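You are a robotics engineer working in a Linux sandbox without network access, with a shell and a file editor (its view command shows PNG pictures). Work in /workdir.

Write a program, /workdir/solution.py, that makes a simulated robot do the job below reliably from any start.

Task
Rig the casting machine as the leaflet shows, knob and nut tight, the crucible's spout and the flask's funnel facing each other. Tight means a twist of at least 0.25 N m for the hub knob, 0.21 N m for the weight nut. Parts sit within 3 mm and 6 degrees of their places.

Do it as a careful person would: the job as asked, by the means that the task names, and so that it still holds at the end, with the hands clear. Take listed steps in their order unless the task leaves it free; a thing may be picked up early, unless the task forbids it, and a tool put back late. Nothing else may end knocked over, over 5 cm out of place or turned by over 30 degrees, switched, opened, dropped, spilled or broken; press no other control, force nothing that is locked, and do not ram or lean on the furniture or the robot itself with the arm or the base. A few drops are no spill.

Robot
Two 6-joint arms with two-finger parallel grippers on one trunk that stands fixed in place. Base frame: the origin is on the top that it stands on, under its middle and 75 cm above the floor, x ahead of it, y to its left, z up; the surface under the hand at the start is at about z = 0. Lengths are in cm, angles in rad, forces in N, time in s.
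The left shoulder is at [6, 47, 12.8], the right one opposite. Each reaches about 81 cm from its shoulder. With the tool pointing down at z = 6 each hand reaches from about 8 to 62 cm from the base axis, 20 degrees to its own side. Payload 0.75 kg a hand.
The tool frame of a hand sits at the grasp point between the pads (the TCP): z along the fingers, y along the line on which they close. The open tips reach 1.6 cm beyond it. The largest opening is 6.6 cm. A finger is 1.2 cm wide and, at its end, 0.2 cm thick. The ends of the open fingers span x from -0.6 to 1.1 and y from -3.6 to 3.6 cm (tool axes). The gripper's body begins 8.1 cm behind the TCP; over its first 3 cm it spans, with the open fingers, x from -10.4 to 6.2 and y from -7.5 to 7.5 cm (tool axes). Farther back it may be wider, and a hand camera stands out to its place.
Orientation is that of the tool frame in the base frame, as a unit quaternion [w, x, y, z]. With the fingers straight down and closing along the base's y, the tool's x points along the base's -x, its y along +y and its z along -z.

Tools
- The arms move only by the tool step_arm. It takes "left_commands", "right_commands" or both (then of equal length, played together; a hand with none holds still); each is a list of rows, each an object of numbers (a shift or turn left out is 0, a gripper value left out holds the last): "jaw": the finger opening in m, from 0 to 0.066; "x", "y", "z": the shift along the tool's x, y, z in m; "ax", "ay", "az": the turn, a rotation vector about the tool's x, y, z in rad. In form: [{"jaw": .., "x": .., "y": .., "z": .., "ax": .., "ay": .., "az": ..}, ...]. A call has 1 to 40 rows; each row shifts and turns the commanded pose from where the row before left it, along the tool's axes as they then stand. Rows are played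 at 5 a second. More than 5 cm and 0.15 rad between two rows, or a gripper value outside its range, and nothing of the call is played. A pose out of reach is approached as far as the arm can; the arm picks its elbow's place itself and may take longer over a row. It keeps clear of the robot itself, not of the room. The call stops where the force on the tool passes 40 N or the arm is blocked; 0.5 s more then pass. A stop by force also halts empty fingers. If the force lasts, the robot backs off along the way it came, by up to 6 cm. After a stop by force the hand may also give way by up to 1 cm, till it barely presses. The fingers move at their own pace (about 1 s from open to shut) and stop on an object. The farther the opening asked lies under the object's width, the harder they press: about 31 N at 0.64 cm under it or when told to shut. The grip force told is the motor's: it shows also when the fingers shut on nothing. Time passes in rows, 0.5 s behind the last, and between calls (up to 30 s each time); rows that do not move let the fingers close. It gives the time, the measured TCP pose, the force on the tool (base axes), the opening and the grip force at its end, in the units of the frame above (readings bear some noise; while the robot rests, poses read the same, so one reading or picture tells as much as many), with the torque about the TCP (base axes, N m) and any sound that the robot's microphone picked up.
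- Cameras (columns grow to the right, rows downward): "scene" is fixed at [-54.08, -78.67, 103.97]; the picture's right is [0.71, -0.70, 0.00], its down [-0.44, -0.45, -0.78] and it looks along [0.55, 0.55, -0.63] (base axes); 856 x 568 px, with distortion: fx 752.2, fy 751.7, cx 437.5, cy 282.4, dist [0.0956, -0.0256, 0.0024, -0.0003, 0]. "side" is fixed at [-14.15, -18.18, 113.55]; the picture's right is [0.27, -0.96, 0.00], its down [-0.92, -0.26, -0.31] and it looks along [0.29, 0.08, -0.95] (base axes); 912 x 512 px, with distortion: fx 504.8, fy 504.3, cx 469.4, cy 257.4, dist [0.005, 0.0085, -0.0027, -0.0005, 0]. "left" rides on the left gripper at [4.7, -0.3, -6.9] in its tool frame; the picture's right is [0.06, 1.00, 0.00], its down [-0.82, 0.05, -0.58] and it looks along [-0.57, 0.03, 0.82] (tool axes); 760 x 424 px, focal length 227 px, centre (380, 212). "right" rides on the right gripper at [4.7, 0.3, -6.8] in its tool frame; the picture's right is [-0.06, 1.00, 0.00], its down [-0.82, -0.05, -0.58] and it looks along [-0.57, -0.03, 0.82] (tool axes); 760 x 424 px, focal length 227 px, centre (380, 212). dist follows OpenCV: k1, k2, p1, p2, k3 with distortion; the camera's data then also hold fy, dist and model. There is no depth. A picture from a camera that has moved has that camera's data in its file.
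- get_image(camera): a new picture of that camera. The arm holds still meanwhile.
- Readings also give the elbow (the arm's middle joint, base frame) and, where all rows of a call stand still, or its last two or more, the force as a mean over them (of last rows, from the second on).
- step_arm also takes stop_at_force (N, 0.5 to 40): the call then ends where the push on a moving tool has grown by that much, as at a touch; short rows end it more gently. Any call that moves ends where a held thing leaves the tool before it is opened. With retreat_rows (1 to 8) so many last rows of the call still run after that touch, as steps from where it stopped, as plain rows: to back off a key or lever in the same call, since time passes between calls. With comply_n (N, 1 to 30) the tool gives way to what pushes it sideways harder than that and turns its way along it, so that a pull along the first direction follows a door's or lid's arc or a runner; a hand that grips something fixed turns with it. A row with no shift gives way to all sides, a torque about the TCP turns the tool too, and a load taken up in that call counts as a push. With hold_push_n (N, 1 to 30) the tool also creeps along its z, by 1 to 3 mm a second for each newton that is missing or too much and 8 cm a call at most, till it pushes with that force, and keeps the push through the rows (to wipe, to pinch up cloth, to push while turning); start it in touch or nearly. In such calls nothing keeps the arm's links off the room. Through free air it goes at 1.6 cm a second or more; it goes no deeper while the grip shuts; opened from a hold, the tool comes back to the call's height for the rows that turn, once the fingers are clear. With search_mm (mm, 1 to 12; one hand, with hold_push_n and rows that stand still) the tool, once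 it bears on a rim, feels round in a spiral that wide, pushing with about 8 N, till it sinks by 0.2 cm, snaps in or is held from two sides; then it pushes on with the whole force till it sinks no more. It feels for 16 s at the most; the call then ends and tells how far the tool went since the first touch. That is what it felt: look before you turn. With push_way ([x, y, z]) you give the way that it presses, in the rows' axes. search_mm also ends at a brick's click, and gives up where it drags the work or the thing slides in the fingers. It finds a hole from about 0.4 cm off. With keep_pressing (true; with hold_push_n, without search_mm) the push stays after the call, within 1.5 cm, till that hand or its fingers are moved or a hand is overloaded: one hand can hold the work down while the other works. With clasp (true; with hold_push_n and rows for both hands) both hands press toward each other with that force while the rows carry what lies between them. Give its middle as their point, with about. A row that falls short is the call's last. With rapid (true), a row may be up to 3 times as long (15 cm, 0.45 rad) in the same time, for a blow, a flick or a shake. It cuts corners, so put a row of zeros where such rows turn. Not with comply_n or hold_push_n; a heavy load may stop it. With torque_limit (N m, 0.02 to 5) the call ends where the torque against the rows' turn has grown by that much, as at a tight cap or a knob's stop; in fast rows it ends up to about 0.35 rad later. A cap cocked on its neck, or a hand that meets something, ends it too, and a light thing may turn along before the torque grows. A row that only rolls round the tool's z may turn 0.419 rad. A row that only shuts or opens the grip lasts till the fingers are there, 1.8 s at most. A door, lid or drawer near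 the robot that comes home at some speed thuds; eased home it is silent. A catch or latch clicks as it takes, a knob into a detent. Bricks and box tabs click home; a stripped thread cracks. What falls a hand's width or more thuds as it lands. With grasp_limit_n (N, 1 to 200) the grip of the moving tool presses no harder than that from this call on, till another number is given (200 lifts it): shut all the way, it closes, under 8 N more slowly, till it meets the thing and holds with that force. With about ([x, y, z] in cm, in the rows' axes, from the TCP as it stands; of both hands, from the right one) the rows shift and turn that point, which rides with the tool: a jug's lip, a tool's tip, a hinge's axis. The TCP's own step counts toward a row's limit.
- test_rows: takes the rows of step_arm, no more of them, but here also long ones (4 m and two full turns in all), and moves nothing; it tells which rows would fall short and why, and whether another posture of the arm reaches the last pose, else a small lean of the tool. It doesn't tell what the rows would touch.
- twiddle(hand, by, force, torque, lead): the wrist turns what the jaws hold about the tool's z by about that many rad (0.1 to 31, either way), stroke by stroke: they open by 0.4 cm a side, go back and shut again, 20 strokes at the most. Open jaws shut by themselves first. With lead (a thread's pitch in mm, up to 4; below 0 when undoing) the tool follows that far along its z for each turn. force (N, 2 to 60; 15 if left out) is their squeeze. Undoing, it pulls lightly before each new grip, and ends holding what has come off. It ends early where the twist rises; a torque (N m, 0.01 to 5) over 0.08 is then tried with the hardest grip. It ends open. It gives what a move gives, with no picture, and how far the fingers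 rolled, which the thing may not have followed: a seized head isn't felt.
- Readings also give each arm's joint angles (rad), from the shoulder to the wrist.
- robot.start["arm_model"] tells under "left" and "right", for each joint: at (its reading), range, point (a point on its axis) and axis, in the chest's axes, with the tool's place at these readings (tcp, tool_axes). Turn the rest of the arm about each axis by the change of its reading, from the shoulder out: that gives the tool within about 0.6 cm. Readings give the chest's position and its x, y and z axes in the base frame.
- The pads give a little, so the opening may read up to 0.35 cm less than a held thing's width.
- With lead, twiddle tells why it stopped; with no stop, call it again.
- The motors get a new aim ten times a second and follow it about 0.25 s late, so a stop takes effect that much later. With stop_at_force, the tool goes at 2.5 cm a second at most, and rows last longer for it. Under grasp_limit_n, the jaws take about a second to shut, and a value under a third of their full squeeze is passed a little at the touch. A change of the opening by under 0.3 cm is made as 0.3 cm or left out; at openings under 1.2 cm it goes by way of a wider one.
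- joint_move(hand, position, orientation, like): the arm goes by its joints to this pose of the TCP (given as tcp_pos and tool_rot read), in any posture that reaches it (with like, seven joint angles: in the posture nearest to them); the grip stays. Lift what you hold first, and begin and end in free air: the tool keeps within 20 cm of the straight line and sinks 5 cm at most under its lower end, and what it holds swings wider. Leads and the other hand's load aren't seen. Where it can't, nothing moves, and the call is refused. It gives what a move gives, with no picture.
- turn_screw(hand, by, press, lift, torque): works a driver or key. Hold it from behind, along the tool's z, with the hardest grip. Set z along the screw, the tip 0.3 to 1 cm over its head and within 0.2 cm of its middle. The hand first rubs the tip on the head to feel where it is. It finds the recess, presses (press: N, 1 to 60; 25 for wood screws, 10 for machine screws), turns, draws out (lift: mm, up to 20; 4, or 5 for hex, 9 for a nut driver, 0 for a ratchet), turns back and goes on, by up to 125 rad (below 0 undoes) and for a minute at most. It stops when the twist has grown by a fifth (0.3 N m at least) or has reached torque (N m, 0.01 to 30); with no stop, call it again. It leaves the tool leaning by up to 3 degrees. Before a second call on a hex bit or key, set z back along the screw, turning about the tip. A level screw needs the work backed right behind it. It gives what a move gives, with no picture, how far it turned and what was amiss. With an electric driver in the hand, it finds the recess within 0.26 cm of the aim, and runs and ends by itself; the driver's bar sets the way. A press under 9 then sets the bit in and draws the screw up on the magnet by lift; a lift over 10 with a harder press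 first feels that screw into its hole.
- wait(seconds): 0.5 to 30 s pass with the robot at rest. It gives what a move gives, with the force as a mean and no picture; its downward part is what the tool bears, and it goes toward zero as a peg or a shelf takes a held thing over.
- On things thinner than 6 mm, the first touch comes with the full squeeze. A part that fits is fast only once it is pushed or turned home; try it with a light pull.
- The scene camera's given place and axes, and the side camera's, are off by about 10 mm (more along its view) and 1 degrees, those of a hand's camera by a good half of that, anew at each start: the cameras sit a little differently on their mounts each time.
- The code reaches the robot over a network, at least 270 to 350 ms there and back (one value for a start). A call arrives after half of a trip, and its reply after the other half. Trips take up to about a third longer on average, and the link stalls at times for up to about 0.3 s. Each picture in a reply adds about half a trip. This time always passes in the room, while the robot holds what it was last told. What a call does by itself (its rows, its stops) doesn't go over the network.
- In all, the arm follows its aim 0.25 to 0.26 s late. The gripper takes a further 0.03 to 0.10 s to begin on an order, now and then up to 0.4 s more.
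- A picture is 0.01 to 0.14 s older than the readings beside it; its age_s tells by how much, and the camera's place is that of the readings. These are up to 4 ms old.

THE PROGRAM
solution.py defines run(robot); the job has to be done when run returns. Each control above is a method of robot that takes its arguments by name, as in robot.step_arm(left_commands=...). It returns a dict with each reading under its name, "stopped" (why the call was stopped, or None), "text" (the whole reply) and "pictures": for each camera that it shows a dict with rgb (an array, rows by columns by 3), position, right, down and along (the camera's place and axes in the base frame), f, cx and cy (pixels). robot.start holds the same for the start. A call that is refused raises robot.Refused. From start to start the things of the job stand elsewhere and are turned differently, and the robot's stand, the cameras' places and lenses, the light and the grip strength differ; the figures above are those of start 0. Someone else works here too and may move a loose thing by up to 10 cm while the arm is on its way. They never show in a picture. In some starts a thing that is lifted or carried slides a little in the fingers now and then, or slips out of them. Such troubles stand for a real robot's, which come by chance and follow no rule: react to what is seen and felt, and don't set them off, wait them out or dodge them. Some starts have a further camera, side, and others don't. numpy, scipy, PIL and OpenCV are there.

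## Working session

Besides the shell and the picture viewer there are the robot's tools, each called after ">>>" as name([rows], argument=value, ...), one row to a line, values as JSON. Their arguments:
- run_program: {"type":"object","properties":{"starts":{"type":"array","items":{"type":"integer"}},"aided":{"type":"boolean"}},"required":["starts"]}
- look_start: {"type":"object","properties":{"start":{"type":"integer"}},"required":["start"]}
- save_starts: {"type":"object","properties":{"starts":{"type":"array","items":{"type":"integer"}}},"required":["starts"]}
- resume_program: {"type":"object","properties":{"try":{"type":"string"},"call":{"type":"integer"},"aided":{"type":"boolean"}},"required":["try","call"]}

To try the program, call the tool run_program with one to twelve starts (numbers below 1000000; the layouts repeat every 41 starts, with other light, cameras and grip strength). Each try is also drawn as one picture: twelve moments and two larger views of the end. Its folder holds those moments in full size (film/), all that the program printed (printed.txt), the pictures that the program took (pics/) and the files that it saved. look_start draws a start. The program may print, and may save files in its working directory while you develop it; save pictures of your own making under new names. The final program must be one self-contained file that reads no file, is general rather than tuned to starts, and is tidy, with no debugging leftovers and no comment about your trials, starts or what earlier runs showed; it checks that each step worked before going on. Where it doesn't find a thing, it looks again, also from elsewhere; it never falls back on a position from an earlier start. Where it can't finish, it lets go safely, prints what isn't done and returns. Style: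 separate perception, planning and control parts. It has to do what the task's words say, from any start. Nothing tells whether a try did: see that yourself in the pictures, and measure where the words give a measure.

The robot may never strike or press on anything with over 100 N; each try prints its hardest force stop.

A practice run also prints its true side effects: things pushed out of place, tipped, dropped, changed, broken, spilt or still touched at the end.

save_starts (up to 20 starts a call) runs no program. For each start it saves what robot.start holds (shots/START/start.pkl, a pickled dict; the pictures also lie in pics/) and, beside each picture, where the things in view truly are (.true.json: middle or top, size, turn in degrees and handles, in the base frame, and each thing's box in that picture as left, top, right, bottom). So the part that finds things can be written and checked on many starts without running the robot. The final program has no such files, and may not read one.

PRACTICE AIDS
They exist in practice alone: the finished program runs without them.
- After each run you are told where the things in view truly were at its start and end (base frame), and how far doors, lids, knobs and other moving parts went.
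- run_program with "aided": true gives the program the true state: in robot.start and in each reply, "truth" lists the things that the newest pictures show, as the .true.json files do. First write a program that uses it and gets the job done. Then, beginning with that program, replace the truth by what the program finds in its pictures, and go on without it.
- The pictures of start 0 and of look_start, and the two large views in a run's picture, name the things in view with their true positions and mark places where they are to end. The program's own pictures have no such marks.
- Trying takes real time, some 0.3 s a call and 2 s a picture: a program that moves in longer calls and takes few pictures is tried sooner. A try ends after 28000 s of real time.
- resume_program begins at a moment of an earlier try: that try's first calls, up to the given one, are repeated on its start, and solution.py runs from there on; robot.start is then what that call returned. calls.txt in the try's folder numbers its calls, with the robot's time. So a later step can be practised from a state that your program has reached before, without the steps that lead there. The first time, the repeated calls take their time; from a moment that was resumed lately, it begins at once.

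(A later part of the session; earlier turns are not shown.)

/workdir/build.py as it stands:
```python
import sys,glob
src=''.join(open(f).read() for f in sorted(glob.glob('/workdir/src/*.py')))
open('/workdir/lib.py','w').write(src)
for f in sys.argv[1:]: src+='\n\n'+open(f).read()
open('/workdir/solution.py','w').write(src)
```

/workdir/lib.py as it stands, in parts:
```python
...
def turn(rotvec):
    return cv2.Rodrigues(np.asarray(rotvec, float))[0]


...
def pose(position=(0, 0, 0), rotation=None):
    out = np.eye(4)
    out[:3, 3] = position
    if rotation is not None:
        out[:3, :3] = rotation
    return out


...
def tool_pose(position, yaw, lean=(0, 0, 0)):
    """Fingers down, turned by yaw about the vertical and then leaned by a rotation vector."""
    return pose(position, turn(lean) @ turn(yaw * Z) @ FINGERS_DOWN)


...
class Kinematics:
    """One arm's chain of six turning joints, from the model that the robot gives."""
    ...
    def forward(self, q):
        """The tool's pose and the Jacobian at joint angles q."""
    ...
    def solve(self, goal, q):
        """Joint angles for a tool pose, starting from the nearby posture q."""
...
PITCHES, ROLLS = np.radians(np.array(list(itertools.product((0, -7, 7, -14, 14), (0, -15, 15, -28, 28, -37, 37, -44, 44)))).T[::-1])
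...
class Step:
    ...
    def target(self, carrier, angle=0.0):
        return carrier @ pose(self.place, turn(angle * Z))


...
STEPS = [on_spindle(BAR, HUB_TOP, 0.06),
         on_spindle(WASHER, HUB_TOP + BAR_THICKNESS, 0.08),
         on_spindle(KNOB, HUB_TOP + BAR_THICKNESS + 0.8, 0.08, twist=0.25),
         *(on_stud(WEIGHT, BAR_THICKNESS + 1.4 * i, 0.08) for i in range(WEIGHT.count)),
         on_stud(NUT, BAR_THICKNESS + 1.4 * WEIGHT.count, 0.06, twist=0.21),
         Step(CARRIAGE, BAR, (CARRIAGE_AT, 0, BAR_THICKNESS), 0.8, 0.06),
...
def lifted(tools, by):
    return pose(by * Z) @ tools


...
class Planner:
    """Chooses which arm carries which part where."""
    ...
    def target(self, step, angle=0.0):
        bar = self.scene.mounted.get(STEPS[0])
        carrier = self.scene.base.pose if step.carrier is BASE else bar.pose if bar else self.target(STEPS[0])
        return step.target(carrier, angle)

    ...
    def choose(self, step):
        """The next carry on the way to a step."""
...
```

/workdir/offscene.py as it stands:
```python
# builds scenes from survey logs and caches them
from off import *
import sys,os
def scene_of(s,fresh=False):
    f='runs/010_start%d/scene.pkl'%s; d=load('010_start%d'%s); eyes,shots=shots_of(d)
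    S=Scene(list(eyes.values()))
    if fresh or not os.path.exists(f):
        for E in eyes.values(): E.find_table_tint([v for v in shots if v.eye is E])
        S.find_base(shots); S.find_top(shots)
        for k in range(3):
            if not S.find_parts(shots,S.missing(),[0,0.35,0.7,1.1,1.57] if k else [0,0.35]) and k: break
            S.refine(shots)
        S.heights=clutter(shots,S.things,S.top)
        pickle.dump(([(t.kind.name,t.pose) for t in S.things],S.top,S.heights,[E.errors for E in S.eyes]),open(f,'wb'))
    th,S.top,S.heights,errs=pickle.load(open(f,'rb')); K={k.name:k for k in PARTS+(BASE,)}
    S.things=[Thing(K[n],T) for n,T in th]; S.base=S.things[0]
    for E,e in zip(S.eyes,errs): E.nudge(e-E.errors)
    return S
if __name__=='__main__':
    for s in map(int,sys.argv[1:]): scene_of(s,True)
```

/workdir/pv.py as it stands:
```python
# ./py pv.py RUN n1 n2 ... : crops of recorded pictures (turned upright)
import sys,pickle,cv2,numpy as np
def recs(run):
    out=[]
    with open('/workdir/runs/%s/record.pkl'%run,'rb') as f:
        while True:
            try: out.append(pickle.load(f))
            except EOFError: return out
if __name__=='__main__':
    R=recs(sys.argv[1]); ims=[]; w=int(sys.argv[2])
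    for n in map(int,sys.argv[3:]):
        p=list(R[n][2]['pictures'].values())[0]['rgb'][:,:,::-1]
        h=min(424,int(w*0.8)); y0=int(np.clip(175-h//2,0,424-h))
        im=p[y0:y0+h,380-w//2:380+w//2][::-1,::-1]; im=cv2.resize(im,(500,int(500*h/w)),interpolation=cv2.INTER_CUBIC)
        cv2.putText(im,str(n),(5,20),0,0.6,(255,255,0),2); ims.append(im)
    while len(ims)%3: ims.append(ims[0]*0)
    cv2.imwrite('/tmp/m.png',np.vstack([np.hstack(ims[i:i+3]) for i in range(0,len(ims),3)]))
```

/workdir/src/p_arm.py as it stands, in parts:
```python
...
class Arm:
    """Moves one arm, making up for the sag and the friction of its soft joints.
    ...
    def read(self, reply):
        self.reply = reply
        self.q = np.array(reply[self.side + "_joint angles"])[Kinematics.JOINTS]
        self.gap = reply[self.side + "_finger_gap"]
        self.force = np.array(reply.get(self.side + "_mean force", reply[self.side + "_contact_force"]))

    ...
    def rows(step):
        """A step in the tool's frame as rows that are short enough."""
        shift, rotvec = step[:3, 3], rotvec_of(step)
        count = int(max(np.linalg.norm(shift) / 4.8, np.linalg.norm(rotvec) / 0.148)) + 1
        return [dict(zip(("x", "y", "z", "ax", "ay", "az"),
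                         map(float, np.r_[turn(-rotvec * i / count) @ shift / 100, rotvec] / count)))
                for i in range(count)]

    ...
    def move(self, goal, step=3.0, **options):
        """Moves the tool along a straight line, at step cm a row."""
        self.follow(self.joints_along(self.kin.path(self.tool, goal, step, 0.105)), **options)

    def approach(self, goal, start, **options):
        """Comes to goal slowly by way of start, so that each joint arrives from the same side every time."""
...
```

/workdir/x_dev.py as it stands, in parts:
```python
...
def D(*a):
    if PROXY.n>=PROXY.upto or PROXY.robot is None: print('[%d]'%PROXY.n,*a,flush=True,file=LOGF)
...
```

```bash
cd /workdir && sed -i "s#^open('/workdir/lib.py','w').write(src)#open('/workdir/lib.py','w').write(src+'\\\\nD=mmdeg=state=TRUTH=lambda *a: None\\\\n')#" build.py && python3 build.py x_dev.py && cat > offplan.py <<'E'
# planner on cached survey scenes: plays the whole plan
from offscene import *
def play(S,s):
    P=Planner(S); out=[]; t0=time.time()
    for st in STEPS:
        for k in range(4):
            m=P.choose(st)
            out.append('%s%s%.0f%s'%(st.kind.name.split()[-1][:4],'>' if m.spot is not None else ' ',min(m.cost,999),'' if m.way[0]==0 else '(%.0f,%.0f)'%(np.degrees(PITCHES[m.way[0]]),np.degrees(ROLLS[m.way[0]]))))
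            if m.spot is None or m.cost>200: break
            m.thing.pose=m.spot
        m.thing.pose=P.target(st,m.angle or 0); S.mounted[st]=m.thing
    print(s,' '.join(out),'%.0fs'%(time.time()-t0),flush=True)
if __name__=='__main__':
    for s in map(int,sys.argv[1:]): play(scene_of(s),s)
E
(./py offplan.py 0 2 3 5 6 & ./py offplan.py 10 11 15 16 22 29; wait)
```

```text
0 arm 1 wash 1 knob 2 weig 0 weig 1 weig 3(-15,0) nut 3 carr 4 crad>14(44,14) crad 0 flas 1 cruc 2(-15,0) rod 0 3s
10 arm 1 wash 1 knob 0 weig 0 weig 1 weig 2(15,0) nut 1 carr 2 crad 0 flas>8(15,7) flas 0 cruc 2(-15,0) rod 0 4s
2 arm>10(15,-7) arm 1 wash 1 knob 1 weig 1 weig 2(15,0) weig 2(15,0) nut 2 carr 3(15,0) crad>45(-44,-14) crad 0 flas 0 cruc 2(-15,0) rod 0 3s
11 arm 2(15,0) wash 3(15,0) knob 1 weig 0 weig 2 weig 4(-28,0) nut 1 carr 2(15,0) crad 0 flas 2 cruc>14(37,0) cruc 0 rod 2(15,0) 3s
3 arm 1 wash 5(15,0) knob>5 knob 0 weig 0 weig 3 weig 4(-28,0) nut 1 carr 4(15,0) crad 0 flas 2(15,0) cruc 1 rod 3(-28,0) 3s
15 arm 4(-15,0) wash 3(15,0) knob>5 knob 1 weig 2(15,0) weig 2(15,0) weig 13 nut>83(-44,0) nut 1 carr 3 crad>17(-28,0) crad 0 flas 0 cruc 0 rod 3(-28,0) 4s
5 arm 1 wash 39(-44,0) knob 2 weig 0 weig 1 weig 1 nut 1 carr 2(15,0) crad 7(15,0) flas 0 cruc 2(15,0) rod 1 2s
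16 arm>12(28,7) arm 1 wash 3(15,0) knob 0 weig 0 weig 1 weig 4(28,0) nut>7(28,0) nut 1 carr 2(15,0) crad 2(15,0) flas 9 cruc 2(-15,0) rod 0 3s
6 arm 1 wash 40(-28,0) knob>6(37,0) knob 0 weig 1 weig 2 weig 4(-28,0) nut 999 carr 3(15,0) crad 1 flas 0 cruc 2(-15,0) rod 0 3s
22 arm 3(15,0) wash 8(-44,0) knob 0 weig 0 weig 1 weig 3(15,0) nut 1 carr 3 crad>7(-28,0) crad 0 flas>10(0,7) flas 0 cruc 0 rod 0 3s
29 arm 1 wash 6(37,0) knob 0 weig 1 weig 4(15,0) weig 8 nut 1 carr 1 crad>9(-28,-7) crad 0 flas>11(0,-7) flas 0 cruc>4 cruc 0 rod 0 3s
```

>>> run_program(starts=[10,11], aided=true)

```text
start 10: the program ran to its end; ended at 322 s after 158 calls; force stops 0; side effects: caster arm is still touched; picture: runs/023_start10/film.png
truly, at the start (base frame, cm): casting arm middle [27.2, 20.9, 3.7], turned 180.0 degrees; thick washer middle [52.8, 42.0, 0.4], turned -8.0 degrees; counterweight middle [29.0, -4.0, 0.7], turned -134.0 degrees; counterweight middle [52.9, 33.8, 0.7], turned -142.0 degrees; counterweight middle [14.5, 32.6, 0.7], turned -41.0 degrees; stop rod middle [45.5, 37.0, 6.0], turned -90.0 degrees; flask cradle middle [27.1, -33.5, 1.4], turned -174.0 degrees; plaster flask middle [27.0, 7.4, 2.5], turned 59.0 degrees; crucible carriage middle [42.3, -29.6, 0.9], turned -160.0 degrees; crucible middle [46.2, -17.9, 1.9], turned 3.0 degrees; hub knob middle [21.7, 27.2, 1.2], turned -93.0 degrees; weight nut middle [32.5, 45.3, 0.8], turned 143.0 degrees; flask chock middle [34.5, -18.0, 1.2], turned -90.0 degrees; arm rest middle [22.9, 6.5, 0.6], turned -90.0 degrees; weight board middle [35.5, 33.5, 1.5], turned -90.0 degrees; casting machine leaflet middle [62.0, 4.2, 13.3], turned -89.0 degrees
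truly, at the end (base frame, cm): casting arm middle [37.7, 4.5, 14.7], turned -90.0 degrees; thick washer middle [52.8, 42.0, 0.4], turned -8.0 degrees; counterweight middle [29.0, -4.0, 0.7], turned -134.0 degrees; counterweight middle [52.9, 33.8, 0.7], turned -142.0 degrees; counterweight middle [14.5, 32.6, 0.7], turned -41.0 degrees; stop rod middle [45.5, 37.0, 6.0], turned -90.0 degrees; flask cradle middle [27.1, -33.5, 1.4], turned -174.0 degrees; plaster flask middle [27.0, 7.4, 2.5], turned 59.0 degrees; crucible carriage middle [42.3, -29.6, 0.9], turned -160.0 degrees; crucible middle [46.2, -17.9, 1.9], turned 3.0 degrees; hub knob middle [21.7, 27.2, 1.2], turned -93.0 degrees; weight nut middle [32.5, 45.3, 0.8], turned 143.0 degrees; arm rest middle [22.9, 6.5, 0.6], turned -90.0 degrees; casting machine leaflet middle [62.0, 4.2, 13.3], turned -89.0 degrees; flask chock middle [34.5, -18.0, 1.2], turned -90.0 degrees; stepped stick middle [37.0, -46.5, 8.0], turned -90.0 degrees
~~~~~~~~^^^^^^^^^^^^^^
  File "solution.py", line 1866, in mount
    raise Trouble("the %s does not go onto its place" % step.kind.name)
<run_path>.Trouble: the casting arm does not go onto its place

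calls 158 cpu 19 MB 255

start 11: the program ran to its end; ended at 670 s after 356 calls; force stops 0; side effects: caster washer is still touched; picture: runs/023_start11/film.png
truly, at the start (base frame, cm): casting arm middle [43.2, -20.0, 4.1], turned -85.0 degrees; thick washer middle [14.4, 7.6, 0.4], turned 70.0 degrees; counterweight middle [32.9, 16.5, 0.7], turned 18.0 degrees; counterweight middle [45.4, 10.7, 0.7], turned 113.0 degrees; counterweight middle [46.2, 19.3, 0.7], turned 136.0 degrees; stop rod middle [52.6, 36.0, 6.0], turned -86.0 degrees; flask cradle middle [26.0, -41.8, 1.4], turned 146.0 degrees; plaster flask middle [27.7, 1.5, 2.5], turned -75.0 degrees; crucible carriage middle [11.8, -15.0, 0.9], turned -150.0 degrees; crucible middle [32.8, -12.9, 1.9], turned -121.0 degrees; hub knob middle [14.9, 15.9, 1.1], turned -80.0 degrees; weight nut middle [37.8, 39.2, 1.0], turned 24.0 degrees; arm rest middle [23.0, 1.5, 0.6], turned -90.0 degrees; stepped stick middle [37.0, -51.5, 8.0], turned -90.0 degrees; flask chock middle [34.5, -23.0, 1.2], turned -90.0 degrees; end knob middle [29.5, -51.5, 2.0], turned -90.0 degrees
truly, at the end (base frame, cm): casting arm middle [37.4, -0.5, 10.0], turned -90.0 degrees; thick washer middle [37.5, 1.4, 10.9], turned 155.0 degrees; counterweight middle [32.9, 16.5, 0.7], turned 18.0 degrees; counterweight middle [45.4, 10.7, 0.7], turned 113.0 degrees; counterweight middle [46.2, 19.3, 0.7], turned 136.0 degrees; stop rod middle [52.6, 36.0, 6.0], turned -86.0 degrees; flask cradle middle [26.0, -41.8, 1.4], turned 146.0 degrees; plaster flask middle [27.7, 1.5, 2.5], turned -75.0 degrees; crucible carriage middle [11.8, -15.0, 0.9], turned -150.0 degrees; crucible middle [32.8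, -12.9, 1.9], turned -121.0 degrees; hub knob middle [14.9, 15.9, 1.1], turned -80.0 degrees; weight nut middle [37.8, 39.2, 1.0], turned 24.0 degrees; arm rest middle [23.0, 1.5, 0.6], turned -90.0 degrees; casting machine leaflet middle [61.7, 0.7, 13.3], turned -91.0 degrees; stepped stick middle [37.0, -51.5, 8.0], turned -90.0 degrees; flask chock middle [34.5, -23.0, 1.2], turned -90.0 degrees
   ~~~~~~~~~~^^^^^^^^^^^^^^
  File "solution.py", line 1866, in mount
    raise Trouble("the %s does not go onto its place" % step.kind.name)
<run_path>.Trouble: the washer does not go onto its place

calls 356 cpu 28 MB 257
```

```bash
cd /workdir && cat > lg.sh <<'E'
#!/bin/bash
# lg.sh RUN [pattern] : short log
grep -v -E "travel|  held|  machine|  press|  loose|  mounted|closed|at grasp|^ +(File|try|~|\^)|^    " runs/$1/log.txt | sed -E 's/ +/ /g; s/\[ /[/g; s/stopped in row ([0-9]+).*asked[^[]*/TORQUE(\1) /' | cut -c1-${2:-150}
E
chmod +x lg.sh; ./lg.sh 023_start10
```

```text
[36] missing []
[36] ===== casting arm cost 1.2 (0, 0, 12) 0.0 None [29.23 20.98 -0.01] tilt 0.00
[49] hover 1.2 height 10.0 [-0.6 -1. -0. -0.3 0.3 0.1] gap 3.58/21 F [-0.4 0.4 -4.1] Tz 0.00 j5 2.49
[51] hover 1.1 height 6.7 [0.9 -0.5 -0. -0.3 -0.2 -0.2] gap 3.58/21 F [-1.4 1.8 -5. ] Tz -0.03 j5 2.49
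[53] hover 1.4 height 6.3 [-1.2 0.7 -0. -0.2 0.3 0. ] gap 3.58/21 F [0.3 -0.3 -4.1] Tz -0.09 j5 2.49
[55] hover 0.8 height 5.9 [0.7 0.1 -0. -0.5 -0.4 0.4] gap 3.58/21 F [0.3 -0.2 -4.2] Tz 0.01 j5 2.48
[57] hover 1.0 height 4.8 [-0.7 0.6 -0. -0.3 0.1 -0.3] gap 3.58/21 F [0.6 -0.9 -3.9] Tz -0.04 j5 2.49
[59] hover 2.0 height 4.8 [1.4 -1.3 -0. -0.8 -0.5 -0.1] gap 3.58/21 F [-0.6 0.7 -4.6] Tz -0.03 j5 2.49
[61] hover 0.4 height 3.5 [-0.2 0.3 -0. -0.4 0.1 0.2] gap 3.58/21 F [0.7 -0.5 -4.3] Tz -0.05 j5 2.48
[64] entered [-1.2 -0.5 34.9 0.4 0.2 0. ]
[68] hover 1.6 height 15.8 [-0.2 -1.6 -0. -0.3 -0.1 -0.1] gap 3.58/20 F [-0.5 0.6 -4.1] Tz -0.01 j5 2.48
[70] hover 1.6 height 5.9 [-1.6 -0.1 -0. 0.3 -0. 0.1] gap 3.58/20 F [0.4 -0.4 -3.8] Tz -0.02 j5 2.48
[72] hover 0.7 height 4.6 [0.5 0.3 -0. -0. -0.2 -0.1] gap 3.58/21 F [0.6 -0.2 -4. ] Tz -0.04 j5 2.48
[74] hover 1.1 height 3.2 [1. -0.4 -0. -0.3 -0.3 0.1] gap 3.58/20 F [-0.9 1.8 -4.7] Tz -0.02 j5 2.48
[76] hover 1.4 height 2.7 [0.2 1.3 -0. 0.2 -0. 0.1] gap 3.58/21 F [-1. 1.4 -4.5] Tz 0.03 j5 2.48
[78] hover 1.6 height 2.6 [0.2 -1.5 -0. -0.5 0. -0.2] gap 3.58/22 F [-1.4 2.4 -4.8] Tz 0.00 j5 2.49
[80] hover 1.5 height 1.9 [-0.7 1.3 -0. 0.3 0.4 0. ] gap 3.58/21 F [0.6 -0.4 -4. ] Tz -0.04 j5 2.48
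[82] hover 0.4 height 8.2 [-0.3 -0.3 -0. -0.2 -0.1 -0. ] gap 3.58/21 F [-0.2 0.1 -4. ] Tz -0.03 j5 2.48
[87] entered [-1.6 0.4 35.1 4.6 0.5 0.2]
[91] hover 1.3 height 15.3 [-0.4 -1.2 -0. -0.3 0.2 0.2] gap 3.58/21 F [-0.2 0.2 -4.1] Tz -0.02 j5 2.45
[93] hover 0.4 height 6.5 [-0.2 -0.3 -0. 0.1 0.2 -0.1] gap 3.58/21 F [0.2 0.3 -3.6] Tz 0.02 j5 2.46
[96] entered [-0.9 0.9 35.1 2.3 -0.1 0.2]
[100] hover 1.2 height 11.7 [-0.9 -0.8 -0. 0.1 0.2 -0. ] gap 3.58/21 F [0. 0.3 -3.7] Tz -0.06 j5 2.44
[102] hover 1.4 height 5.7 [-0.4 -1.3 -0. 0.1 -0.2 -0.1] gap 3.58/22 F [0.5 -0.2 -3.7] Tz 0.02 j5 2.44
[104] hover 0.3 height 3.4 [0.2 -0.1 -0. 0.5 -0.1 0.1] gap 3.58/21 F [-0. 0.2 -4.2] Tz -0.05 j5 2.43
[107] entered [-1.6 0.5 35.6 7.4 0.5 0.4]
[111] hover 2.2 height 14.6 [-0.7 -2. -0. 0.2 0.1 0.2] gap 3.58/21 F [-0.4 0.3 -4.2] Tz -0.06 j5 2.35
[113] hover 0.7 height 4.8 [-0.6 0.1 -0. 0.4 0.4 0.2] gap 3.58/21 F [0.6 -0.2 -3.4] Tz -0.02 j5 2.36
[115] hover 1.3 height 3.7 [1.3 -0.3 -0. 0.2 0. 0.1] gap 3.58/21 F [-0.9 1.1 -4.2] Tz -0.03 j5 2.36
[117] hover 1.0 height 1.3 [0.5 -0.8 -0. 0.1 0.4 0.3] gap 3.58/21 F [-1.6 2. -5. ] Tz -0.03 j5 2.36
[119] hover 1.7 height 7.3 [-1.5 0.2 -0. 0.2 0.1 -0.3] gap 3.58/21 F [-0.8 1.1 -4.4] Tz 0.00 j5 2.37
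[121] hover 1.2 height 6.0 [0. 1.2 -0. 0.4 -0.1 -0.2] gap 3.58/21 F [0.2 0.1 -3.6] Tz 0.02 j5 2.36
[123] hover 0.9 height 5.3 [0.5 0.7 -0. 0. 0.2 0.2] gap 3.58/21 F [0.6 -0.5 -4. ] Tz -0.04 j5 2.36
[125] hover 1.9 height 4.6 [0.8 -1.8 -0. -0.7 0.2 0. ] gap 3.58/21 F [-0.7 0.9 -4.5] Tz -0.01 j5 2.37
[131] entered [-1. -0.8 33.5 0.2 -0.4 0.1]
[135] hover 1.7 height 14.5 [-0.6 -1.5 -0. -0.3 0.1 0.3] gap 3.58/21 F [-0.7 1. -4.2] Tz 0.00 j5 2.35
[137] hover 1.4 height 5.5 [1.1 -1. -0. 0.2 -0.3 0. ] gap 3.58/21 F [-0.9 1.1 -4.3] Tz -0.03 j5 2.35
[139] hover 0.2 height 4.1 [-0.2 0. -0. 0.4 0. -0. ] gap 3.58/21 F [-0.9 1.2 -4.6] Tz -0.01 j5 2.35
[143] entered [-0.6 0.3 27.8 0.4 0.8 -0.1]
[148] lowered [0.5 -0.7 21.4 0.5 0.5 -0. ] gap 3.58/21 F [-3.6 4.4 -0.4] Tz 0.09 j5 2.35
[152] lowered [0.5 -0.6 20.4 0.6 0.5 0.1] gap 3.58/21 F [-1.8 2.4 -1.4] Tz 0.08 j5 2.35
[156] lowered [0.4 -0.5 20.9 1. 0.7 0.1] gap 3.58/21 F [-2.7 4.1 -1.1] Tz 0.07 j5 2.36
Traceback (most recent call last):
<run_path>.Trouble: the casting arm does not go onto its place
```

```bash
cd /workdir && cat > jl.py <<'E'
# ./py jl.py RUN side first last : joint changes, commanded and read (mrad)
from lib import *
from pv import recs
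import sys
np.set_printoptions(precision=0,suppress=True,linewidth=190)
R=recs(sys.argv[1]); side=sys.argv[2]; K=Kinematics(R[0],side)
q=np.array(R[0][side+'_joint angles'])[K.JOINTS]
f=lambda v:' '.join('%4.0f'%(1e3*x) for x in v)
for n in range(1,min(int(sys.argv[4])+1,len(R))):
    name,kw,r=R[n]
    if name!='step_arm' or side+'_commands' not in kw: continue
    q1=np.array(r[side+'_joint angles'])[K.JOINTS]
    if n>=int(sys.argv[3]):
        t=K.forward(q)[0]; a=q; A=[]
        for row in kw[side+'_commands']:
            t=t@pose([100*row.get(k,0) for k in 'xyz'],turn([row.get(k,0) for k in('ax','ay','az')])); a=K.solve(t,a); A.append(a-q)
        A=np.array(A)
        print(n,'cmd',f(A[-1]),'| min',f(A.min(0)),'| max',f(A.max(0)),'| got',f(q1-q))
    q=q1
E
./py jl.py 023_start10 left 48 107
```

```text
48 cmd    2  -36  136   -8 -115   -3 | min  -14  -72  127  -19 -125  -22 | max    2  -36  136   -8 -115   -3 | got    4  -37  129  -14 -120   -2
50 cmd    0    0    0    5   -2    2 | min    0   -0    0   -7  -13  -17 | max    0    0    0    5   -2    2 | got    0    7   -1    6    5    3
52 cmd    0   -0    0   -2   -4   -3 | min    0   -0    0  -13  -15  -22 | max    0   -0    0   -2   -4   -3 | got    2    0    0   -4   -9   -3
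54 cmd   -0    0   -0    3    6   -0 | min   -0   -0   -0   -9   -5  -19 | max   -0    0    0    3    6   -0 | got    0    2    0    5    9   -7
56 cmd   -0   -0    0   -3   -2    7 | min   -0   -0    0  -15  -13   -0 | max   -0   -0    0   -3   -2    7 | got    0    0    3   -5  -10   10
58 cmd   -0    0   -0    2    4   -5 | min   -0   -0   -0  -10   -7  -24 | max    0    0    0    2    4   -5 | got    0    0    0    4   14   -3
60 cmd    0   -0    0   -2   -9   -1 | min    0   -0    0  -13  -20  -20 | max    0   -0    0   -2   -9   -1 | got    0    0    5   -4  -16   -4
62 cmd   -0    8    0   -0   -0    0 | min   -0    3    0   -0   -0    0 | max   -0    8    0   -0   -0    0 | got    0    0    6    5   -4    2
63 cmd    0    8   -0   -0   -0    0 | min    0    3   -0   -0   -0    0 | max    0    8   -0   -0   -0    0 | got    0    2    0    0    2    0
65 cmd   -0  -40  -52    5   44    2 | min   -0  -40  -52    5   13    2 | max   -0  -39  -22    5   44    2 | got    0   -6  -46    2   44    5
67 cmd   -2    1   72   -2  -57   -7 | min  -18  -35   63  -13  -67  -26 | max   -2    1   72   -2  -57   -7 | got   -4  -31   58   -3  -53   -7
69 cmd    2   19    1    1   -6   -1 | min  -14    6  -20  -10  -17  -20 | max    2   19    1    1   -6   -1 | got   -3   21   -4    7   -7   -7
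71 cmd    0    0   -0    6    4    2 | min    0   -0   -0   -6   -7  -17 | max    0    0    0    6    4    2 | got    3    2    2   -2    4    6
73 cmd   -0   -0   -0   -3   -0   -1 | min   -0   -0   -0  -14  -11  -20 | max   -0   -0    0   -3   -0   -1 | got    2    2    4    0    2   -2
75 cmd    0   -0    0   -3   -4    2 | min   -0   -0    0  -14  -15  -17 | max    0   -0    0   -3   -4    2 | got    0    0    0    2   -9   -2
77 cmd   -0   -0   -0   -5    4    3 | min   -0   -0   -0  -16   -7  -16 | max   -0   -0    0   -5    4    3 | got    0    1    0   -9   10    7
79 cmd    0    0    0    4   -6   -3 | min    0   -0    0   -8  -17  -22 | max    0    0    0    4   -6   -3 | got    0    0    0    3  -14   -3
81 cmd   -1   -6   -2    2    9   -1 | min  -17  -43  -24   -9    2  -20 | max   -1   -6   -2    2    9   -1 | got   -2  -10   -2    2   11    0
83 cmd   -0    8    0   -0   -0    0 | min   -0    3    0   -0   -0    0 | max   -0    8    0   -0   -0    0 | got    0    2    2    4   -4    0
84 cmd    0    8   -0   -0    0    0 | min    0    3   -0   -0    0    0 | max    0    8   -0   -0    0    0 | got    0    8    3    3    4    0
85 cmd    0    6    0   -0   -0    0 | min    0    3    0   -0   -0    0 | max    0    6    0   -0   -0    0 | got    2    2   -2   -3    0    0
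86 cmd    0    6    0   -0   -0    0 | min    0    3    0   -0   -0    0 | max    0    6    0   -0   -0    0 | got    0    3    0    0    0    0
88 cmd    2  -39  -54    4   45    0 | min    2  -39  -54    4   15    0 | max    2  -38  -25    4   45    0 | got    0   -1  -38    7   40    0
90 cmd  -20  -57  157   38 -152  -30 | min  -36  -93   87   18 -162  -49 | max  -19  -48  157   38  -81  -26 | got  -19  -88  143   33 -150  -32
92 cmd   -1   18    0    6   -4    2 | min  -17    5  -21   -1  -15  -17 | max   -1   18    0    6   -4    2 | got   -2   14    5    5   -9    4
94 cmd   -0    8    0   -0   -0    0 | min   -0    3    0   -0   -0    0 | max   -0    8    0   -0   -0    0 | got    0    9    2    0    4    0
95 cmd   -0    8    0   -0   -0    0 | min   -0    3    0   -0   -0    0 | max   -0    8    0   -0   -0    0 | got    0    5   -5    2    3    0
97 cmd   -0  -30  -57    2   51    2 | min   -0  -30  -57    2   22    1 | max   -0  -28  -30    2   51    2 | got    0    2  -47    5   53    0
99 cmd  -10  -25  108   23 -105  -21 | min  -26  -61  100   15 -115  -40 | max  -10  -25  108   23 -105  -21 | got  -11  -49   92   19 -107  -20
101 cmd    1   14   -5    2    5    1 | min  -14    2  -27   -9   -6  -18 | max    1   14   -5    2    5    1 | got   -1   11    2    5    4   -1
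103 cmd    0    0    0    6   -3   -3 | min   -0   -0    0   -6  -14  -23 | max    0    0    0    6   -3   -3 | got    1    3    3    2   -6   -6
105 cmd   -0    8    0   -0   -0    0 | min   -0    3    0   -0   -0    0 | max   -0    8    0   -0   -0    0 | got    0    4    0    4    0    6
106 cmd    0    8    0    0   -0   -0 | min    0    3    0    0   -0   -0 | max    0    8    0    0   -0   -0 | got    0    8    0    0    0    1
```

```bash
cd /workdir && cat > x7.py <<'E'
def main(robot):
    A=Arm(robot,'left'); f=lambda v:' '.join('%3.0f'%(1e3*x) for x in v)
    Arm(robot,'right').move(tool_pose([28,-45,30],0))
    goal=tool_pose([37.5,6,12],-1.5)
    A.move(lifted(goal,5)); A.approach(goal,lifted(goal,1))
    def series(tag,n,rows):
        q0=A.q; p0=np.array(A.reply['left_tcp_pos']); Q=[];P=[]
        for i in range(n):
            A.read(robot.step_arm(left_commands=rows(i))); Q.append(A.q-q0); P.append(np.array(A.reply['left_tcp_pos'])-p0)
        D(tag)
        for j in range(6): D('  j%d'%j,f(np.array(Q)[:,j]))
        for j in range(3): D('  p%d'%j,f(np.array(P)[:,j]/10))
    still=[{'x':0.0}]
    series('still',12,lambda i:still*4)
    series('tiny1',16,lambda i:[{'x':1e-5*(-1)**i}]+still*3)
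    series('0.2mm',16,lambda i:[{'x':2e-4*(-1)**i}]+still*3)
    series('0.2mm x6',16,lambda i:[{'x':2e-4},{'x':-2e-4}]*3+still*3)
    series('roll .01',16,lambda i:[{'az':0.01*(-1)**i}]+still*3)
    series('roll .1',16,lambda i:[{'az':0.1*(-1)**i}]+still*3)
    series('z 1mm',16,lambda i:[{'z':1e-3}]+still*3)
    series('y .5mm',20,lambda i:[{'y':5e-4}]+still*3)
    series('x .5mm',20,lambda i:[{'x':5e-4}]+still*3)
E
python3 build.py x_dev.py x7.py
```

```text
(no output)
```

>>> run_program(starts=[10], aided=true)

```text
start 10: the program ran to its end; ended at 278 s after 151 calls; force stops 0; side effects: none; picture: runs/024_start10/film.png
truly, at the start (base frame, cm): casting arm middle [27.2, 20.9, 3.7], turned 180.0 degrees; thick washer middle [52.8, 42.0, 0.4], turned -8.0 degrees; counterweight middle [29.0, -4.0, 0.7], turned -134.0 degrees; counterweight middle [52.9, 33.8, 0.7], turned -142.0 degrees; counterweight middle [14.5, 32.6, 0.7], turned -41.0 degrees; stop rod middle [45.5, 37.0, 6.0], turned -90.0 degrees; flask cradle middle [27.1, -33.5, 1.4], turned -174.0 degrees; plaster flask middle [27.0, 7.4, 2.5], turned 59.0 degrees; crucible carriage middle [42.3, -29.6, 0.9], turned -160.0 degrees; crucible middle [46.2, -17.9, 1.9], turned 3.0 degrees; hub knob middle [21.7, 27.2, 1.2], turned -93.0 degrees; weight nut middle [32.5, 45.3, 0.8], turned 143.0 degrees; flask chock middle [34.5, -18.0, 1.2], turned -90.0 degrees; arm rest middle [22.9, 6.5, 0.6], turned -90.0 degrees; weight board middle [35.5, 33.5, 1.5], turned -90.0 degrees; casting machine leaflet middle [62.0, 4.2, 13.3], turned -89.0 degrees
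truly, at the end (base frame, cm): casting arm middle [27.2, 20.9, 3.7], turned 180.0 degrees; thick washer middle [52.8, 42.0, 0.4], turned -8.0 degrees; counterweight middle [29.0, -4.0, 0.7], turned -134.0 degrees; counterweight middle [52.9, 33.8, 0.7], turned -142.0 degrees; counterweight middle [14.5, 32.6, 0.7], turned -41.0 degrees; stop rod middle [45.5, 37.0, 6.0], turned -90.0 degrees; flask cradle middle [27.1, -33.5, 1.4], turned -174.0 degrees; plaster flask middle [27.0, 7.4, 2.5], turned 59.0 degrees; crucible carriage middle [42.3, -29.6, 0.9], turned -160.0 degrees; crucible middle [46.2, -17.9, 1.9], turned 3.0 degrees; hub knob middle [21.7, 27.2, 1.2], turned -93.0 degrees; weight nut middle [32.5, 45.3, 0.8], turned 143.0 degrees; arm rest middle [22.9, 6.5, 0.6], turned -90.0 degrees; casting machine leaflet middle [62.0, 4.2, 13.3], turned -89.0 degrees; flask chock middle [34.5, -18.0, 1.2], turned -90.0 degrees; stepped stick middle [37.0, -46.5, 8.0], turned -90.0 degrees
calls 151 cpu 0 MB 98
```

```bash
cd /workdir && sed -E 's/^\[[0-9]+\] //' runs/024_start10/log.txt
```

```text
still
  j0   1   1   1   1   1   1   1   1   1   3   3   3
  j1   2   2   2   2   4   4   4   4   4   4   6   6
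  j2   0   0   2   2   2   3   3   3   3   3   3   3
  j3   0   0   0   0   0   0   0   0   2   2   2   2
  j4  -1  -1  -1  -1  -1  -1  -1  -1  -1  -1  -1  -1
  j5   0   0   0   0   0   0   0   0   0   0   1   1
  p0  -2  -5  -6  -7  -8 -10 -11 -12 -14 -15 -16 -19
  p1   1   2   2   2   2   1   1   1   0   0   0  -1
  p2  -4 -10 -14 -14 -17 -22 -25 -27 -29 -31 -33 -36
tiny1
  j0   0   0   0   0   0   0   0   0   0   0   0   0   0   0   0   2
  j1   0   0   0   0   0   0   1   1   1   1   1   1   1   1   1   1
  j2   2   2   2   2   2   2   2   2   2   2   2   2   2   2   2   2
  j3   0   0   0   0   0   0   0   0   0   0   0   0   0   0   0   0
  j4   0   0   0   0   0   0   0   0   0   0   0   0   0   0   0   0
  j5   0   0   0   0   0   0   0   0   0   0   0   0   0   0   0   0
  p0   0  -1  -2   0  -1  -2  -2  -3  -2  -2  -3  -3  -4  -4  -6  -7
  p1   0   0   0   1   0   0   0   0   0  -1  -1  -1  -1  -1  -2  -2
  p2  -2  -3  -5  -6  -8  -9 -10 -11 -12 -13 -14 -15 -16 -17 -18 -18
0.2mm
  j0   0   0   0   0   0   0   0   0   0   0   0   0   0   0   0   0
  j1   0   2   2   2   2   2   2   2   2   2   2   2   2   4   4   4
  j2   0   0   0   0   0   0   0   0   0   0   0   0  -2  -2  -2  -2
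  j3   0   0   0   0   0   0   0   0   0   0   0   0   0   0   0   0
  j4   0   0   0   0   0   0  -4  -2   0   0   0   0   0   0   0   0
  j5   0   2   2   2   2   2   2   2   2   2   2   2   2   2   2   2
  p0   0   0   0  -1  -1  -1   3   2   1   1   1   2   2   2   2   2
  p1   0   0   0   0  -1  -1  -5  -3  -2  -3  -3  -4  -4  -5  -5  -5
  p2  -1  -2  -2  -3  -4  -4  -5  -4  -4  -4  -4  -4  -4  -4  -4  -5
0.2mm x6
  j0   0   0   0   0   0   0   0   0   0   0   0   0   0   0   0   0
  j1   0   0   0   0   0   0   0   0   0   0   0   0   0   2   2   0
  j2   0   0   0   0   0   0   2   0   0   0   0   0   0   0   0   0
  j3   0   0   0   0   0   0   0   0   0   0   0   0   0   0   0   0
  j4   0   1   0   0   1   1  -2   1   1   1   1   1   0   0   0   0
  j5   0   0   0   0   0   0   0   0   0   0   0   0   0   0   0   0
  p0   0  -3  -2  -3  -4  -3  -3  -6  -5  -5  -4  -4  -4  -5  -5  -5
  p1  -1   2   0   0   1   0  -2   3   2   2   1   1  -1  -1   0   1
  p2  -1  -1  -2  -3  -3  -2  -7  -7  -6  -5  -5  -5  -6  -7  -7  -8
roll .01
  j0   0   0   0   0   0   0   0   0   0   0   0   0   0   0   0   0
  j1   0   0   2   2   2   2   2   2   2   2   2   2   2   2   2   2
  j2   0   0   0   0  -1  -1  -1  -1  -1   0   0   0   0   0   2   2
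  j3   0   0   2   2   2   0   0   0   0   0   3   3   3   2   2   2
  j4   0   0   3   3   3   3   1   1   0   0   0   0   0   0   0   0
  j5   0   0  -5  -2  -2   2   2   2   2   2  -5  -2  -2   2  -2  -2
  p0   1   1  -5  -4  -3  -2   0   0   4   5  -2  -2  -1   0   0   1
  p1   0   0   4   4   4   3   1   1  -3  -3  -8  -7  -6  -5  -4  -3
  p2   0   0   1   1   2   2   1   1   1  -1  -1  -2  -3  -4  -4  -5
roll .1
  j0   0   0   0   0   0   0   0   0   0   0   0   0   0   0   0   0
  j1   0   0   0   0   0   0   0   0   0   0   0   0   0   0   0   0
  j2   0   0   0  -2  -3  -7  -7  -7  -7  -5  -5  -5  -5  -5  -5  -5
  j3  -2  -2  -2  -2  -4  -4   1  -2  -2  -2  -2  -2  -4  -2  -2  -4
  j4   0   0   0   5   8  12   3   6   5   0  10   5   3   5   5   5
  j5 -87   0 -85   2 -83   2 -87  -1 -80   4 -82   0 -85   2 -83  -3
  p0  -2  -1   0  -5  -5  -6   0  -1   2   5  -6  -1   2   0   1   2
  p1   1   2   2  10  13  14  -8   2   0  -4  10   4   2   2   2   2
  p2  -1  -1  -1   1   8  16  15  14  13   7  10   9   8   8   9   9
z 1mm
  j0   0   0   0   0   0   0   0   0   0   0   0   0   0   0   0   0
  j1   1   1   1   1   1   1   1   3   3   3   3   3   3   3   3   5
  j2   0   0   0   0   0   5   7   7  14  16  21  23  26  28  28  30
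  j3   0   0   4   4   4   4   4   4   4   4   4   4   4   4   4   4
  j4  -4  -5  -5  -5  -9 -12 -16 -18 -25 -25 -30 -30 -35 -35 -39 -42
  j5   2   2   3   5   5   5   5   5   5   5   5   5   5   5   5   7
  p0   3   5   2   2   4   1   3   6   3   3   1   1  -1  -2   3   5
  p1  -6  -8 -11  -9 -12 -11 -14 -13 -10  -8  -7  -8  -7  -6  -7 -10
  p2   0  -2  -5  -7 -10 -24 -28 -34 -57 -60 -80 -83 -96 -99 -103 -108
y .5mm
  j0   0   0   0   0  -2  -2  -2  -4  -4  -4  -7  -7  -7  -9  -9  -9 -11 -11 -11 -12
  j1   0   0   0   2   2   3   3   9   9   9   9  10  10  14  14  16  17  17  19  23
  j2   0   1   1   1   1   0   0  -6  -6  -6  -7 -11 -11 -14 -14 -16 -21 -23 -23 -28
  j3   0   0   0   0   0   0   0   0   0   0   0   0   0   0   0   0   0   0   0   0
  j4   0   0   0   0   0   2   3   5   5   5   5   9   9   9   9  10  12  12  12  14
  j5   0   0   0   0   0   0   0   0  -2  -2  -2  -2  -2  -4  -4  -4  -5  -7  -7  -9
  p0  -3  -3  -2  -3   0  -2   0  12  14  16  25  27  29  38  40  43  53  55  57  66
  p1  -1   0   1   2   5   6   6  12  11  11  17  16  15  16  15  14  11  10   9  10
  p2  -6  -8 -11 -13 -15 -25 -25 -33 -32 -32 -32 -27 -31 -35 -34 -37 -33 -32 -31 -39
x .5mm
  j0  -2  -2  -2  -2  -4  -4  -4  -4  -4  -6  -6  -7  -7  -7  -7 -11 -11 -11 -11 -11
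  j1   0   0   0   0   0   0   0   0   0   0   0  -2  -2  -4  -4  -4  -6  -6  -9  -9
  j2   0  -2  -2   0   0   1   8  12  12  15  24  28  28  33  33  38  38  40  43  43
  j3   0   1   1   1   1   1   1   1   1   1   1   1   1   1   1   1   1   1   1   1
  j4   2   0  -2  -2  -2  -2  -7  -9  -9 -11 -14 -14 -14 -16 -16 -19 -19 -19 -21 -21
  j5  -2  -2  -2  -2  -3  -3  -3  -5  -5  -5  -7  -7  -7  -7  -7 -10 -10 -10 -10 -12
  p0   4   8  12  13  15  15   9  10  10  10   7   4   4   2   2   9   9   9   9   9
  p1   8   5   3   5   7   8  18  21  23  27  43  48  50  59  61  75  76  78  82  84
  p2   0   0  -3  -5  -6  -7 -33 -37 -38 -44 -70 -75 -74 -81 -80 -90 -88 -86 -86 -84
```

```bash
cd /workdir
./lg.sh 023_start11 | grep -E "entered|lowered|placed|====" ; cat > /tmp/fk.py <<'E'
from lib import *
from pv import recs
np.set_printoptions(precision=2,suppress=True,linewidth=190)
for run in ('023_start10','023_start11'):
  R=recs(run)
  for side in ('left','right'):
    K=Kinematics(R[0],side); E=[]
    for name,kw,r in R[1:]:
        if name=='step_arm' and side+'_commands' in kw:
            q=np.array(r[side+'_joint angles'])[K.JOINTS]; E.append(10*(K.forward(q)[0][:3,3]-r[side+'_tcp_pos']))
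    E=np.array(E); print(run,side,len(E),E.mean(0),E.std(0),E[:9].std(0),abs(E).max(0))
  print(R[40][2]['left_tcp_pos'],R[40][2]['left_tool_rot'],R[40][2]['left_joint angles'])
  p=[r for n,k,r in R[1:] if n=='get_image'][20]; print({k:v for k,v in list(p['pictures'].values())[0].items() if k!='rgb'}, [k for k in p if k!='pictures'])
E
./py /tmp/fk.py
```

```text
[36] ===== casting arm cost 1.8 (1, 2, 0) 0.0 None [43.25 -17.91 0.4 ] tilt 0.03
[57] entered [-0.7 -0.2 29.1 -0.3 -0.1 -0.1]
[64] lowered [0.4 0.3 16.7 0.1 -0.2 0. ] gap 3.57/33 F [-3.1 -5.9 3.1] Tz 0.14 j5 2.45
[68] lowered [0.4 0.2 21.9 0.3 -0. 0.3] gap 3.57/33 F [-2.8 -4.6 -1. ] Tz 0.08 j5 2.45
[74] lowered [0.4 0.3 16.6 0.8 0.1 0.5] gap 3.57/33 F [-2.6 -4.8 4.9] Tz 0.17 j5 2.44
[90] entered [-0.8 -0.8 31.5 0.5 0.6 -0.3]
[97] lowered [0.4 -0.2 16.6 2.7 0.2 -0.1] gap 3.57/33 F [-0.7 -0.5 -0.2] Tz 0.08 j5 2.46
[101] lowered [-0.8 0.2 16.9 3.4 0.8 -0.5] gap 3.57/33 F [-0.5 -0.8 -0.6] Tz -0.04 j5 2.47
[105] lowered [-0.3 -0.1 17.5 3.9 1.2 -1. ] gap 3.57/33 F [0.6 0.6 -3.4] Tz 0.01 j5 2.47
[124] entered [-0.8 0.6 34.2 0. -0.3 0.2]
[148] entered [-1. 0.3 34.3 0.4 0.5 -0.2]
[168] entered [-1. -1.1 28.2 0.2 0.8 -0.3]
[174] lowered [0.2 0.3 16.5 1.1 0.4 0.1] gap 3.57/33 F [-0.3 -2. 1.2] Tz -0.02 j5 2.50
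[181] lowered [-0.6 -0.2 1.4 2.1 -0.1 0.3] gap 3.57/33 F [1.2 0.8 0.1] Tz 0.00 j5 2.49
[185] placed casting arm [-0.5 0. 1.2 2.4 -0.3 0. ] ('truth', [37.4, -0.5, 10.0], -90.0, 3)
[185] ===== washer cost 2.9 (0, 2, 0) 3.141592653589793 None [14.56 7.72 0.01] tilt 0.00
[204] entered [-1.1 0.2 14.1 0.5 0.7 0.1]
[209] lowered [0.4 -0.9 6. -0.1 0.4 -0.4] gap 2.67/33 F [-1.8 4.7 11.1] Tz -0.01 j5 2.31
[213] lowered [0.5 -0.9 6. -0.5 0.3 -1.3] gap 2.67/33 F [-4. 6.1 7.2] Tz 0.00 j5 2.29
[217] lowered [0.4 -0.9 6. -1. -0.2 -2.3] gap 2.67/34 F [-1.9 3.4 9. ] Tz -0.05 j5 2.27
[229] entered [-0.8 0.4 17.1 0.4 0.4 -0.2]
[236] lowered [0.1 -0.8 3.7 0.3 0.5 -0.1] gap 2.67/33 F [-1.7 2.8 7.6] Tz -0.02 j5 2.32
[240] lowered [0.1 -0.9 4.5 0.6 0.5 -0.2] gap 2.67/33 F [-1.5 2.9 2.4] Tz -0.02 j5 2.31
[245] lowered [0.2 -1.2 4.4 1.4 0.5 -0.6] gap 2.67/33 F [-2.9 5.2 9.7] Tz -0.04 j5 2.31
[259] entered [-0.9 -0.4 19.7 0.1 0.1 -0.1]
[266] lowered [0.8 -1. 5.9 -0.4 -0.2 0. ] gap 2.67/33 F [-2.1 3.8 7.1] Tz -0.02 j5 2.33
[270] lowered [0.7 -1. 6. -0.4 -0.3 0.1] gap 2.67/33 F [-0.6 2. 5.8] Tz -0.03 j5 2.33
[275] lowered [0.7 -1. 6. -0.8 -0.4 0.3] gap 2.67/33 F [-2. 4.8 10. ] Tz -0.05 j5 2.33
[284] entered [-2.1 -0.3 24.3 0. 0.1 0.2]
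[299] entered [-0.8 0.1 19.1 -0.1 0.6 0. ]
[306] lowered [0.5 -1.2 6.4 -0.7 0.2 -0. ] gap 2.67/32 F [-1.5 3.7 8.5] Tz -0.02 j5 2.32
[310] lowered [0.6 -1.2 7.1 -0.8 0. -0.4] gap 2.67/33 F [-1.9 2.7 1.9] Tz -0.02 j5 2.31
[315] lowered [0.5 -1.2 6.4 -0.8 -0.5 -1.4] gap 2.67/33 F [-1.8 4.6 5.3] Tz 0.02 j5 2.29
[340] entered [-0.6 0.4 15.3 0.4 0.9 0.3]
[346] lowered [0.3 -0.8 3.6 0.1 0.5 0.1] gap 2.67/33 F [-1.4 3.3 10.2] Tz -0.01 j5 2.32
[350] lowered [0.2 -1. 3.8 0.3 0.2 -0.7] gap 2.67/33 F [-2.2 3.5 6.5] Tz -0.08 j5 2.30
[354] lowered [0.1 -1. 4.2 0.5 -0.4 -1.3] gap 2.67/33 F [-1.9 4.3 8. ] Tz -0.03 j5 2.29
023_start10 left 80 [-0.32  0.02  0.09] [0.29 0.23 0.34] [0.24 0.13 0.29] [0.91 0.52 1.03]
023_start10 right 11 [-0.32  0.17  0.01] [0.3  0.25 0.27] [0.31 0.24 0.28] [0.78 0.53 0.5 ]
[26.23, 21.26, 4.44] [-0.014, -0.01, 1.0, 0.003] [0.894, 0.101, 0.0, 2.098, 0.023, 0.967, 0.901]
{'position': array([37.96, -0.24, 19.55]), 'right': array([-1.  , -0.06,  0.02]), 'down': array([-0.03,  0.83,  0.56]), 'along': array([-0.05,  0.55, -0.83]), 'f': 227.0, 'cx': 380.0, 'cy': 212.0, 'age_s': 0.123} ['stopped', 'text', 'taken', 'truth']
023_start11 left 124 [0.09 0.01 0.01] [0.36 0.26 0.39] [0.31 0.2  0.22] [0.91 0.62 1.02]
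023_start11 right 106 [ 0.05  0.01 -0.03] [0.29 0.24 0.37] [0.19 0.22 0.31] [0.73 0.69 1.09]Traceback (most recent call last):
  File "/tmp/fk.py", line 12, in <module>
    print(R[40][2]['left_tcp_pos'],R[40][2]['left_tool_rot'],R[40][2]['left_joint angles'])
          ~~~~~~~~^^^^^^^^^^^^^^^^
KeyError: 'left_tcp_pos'
```

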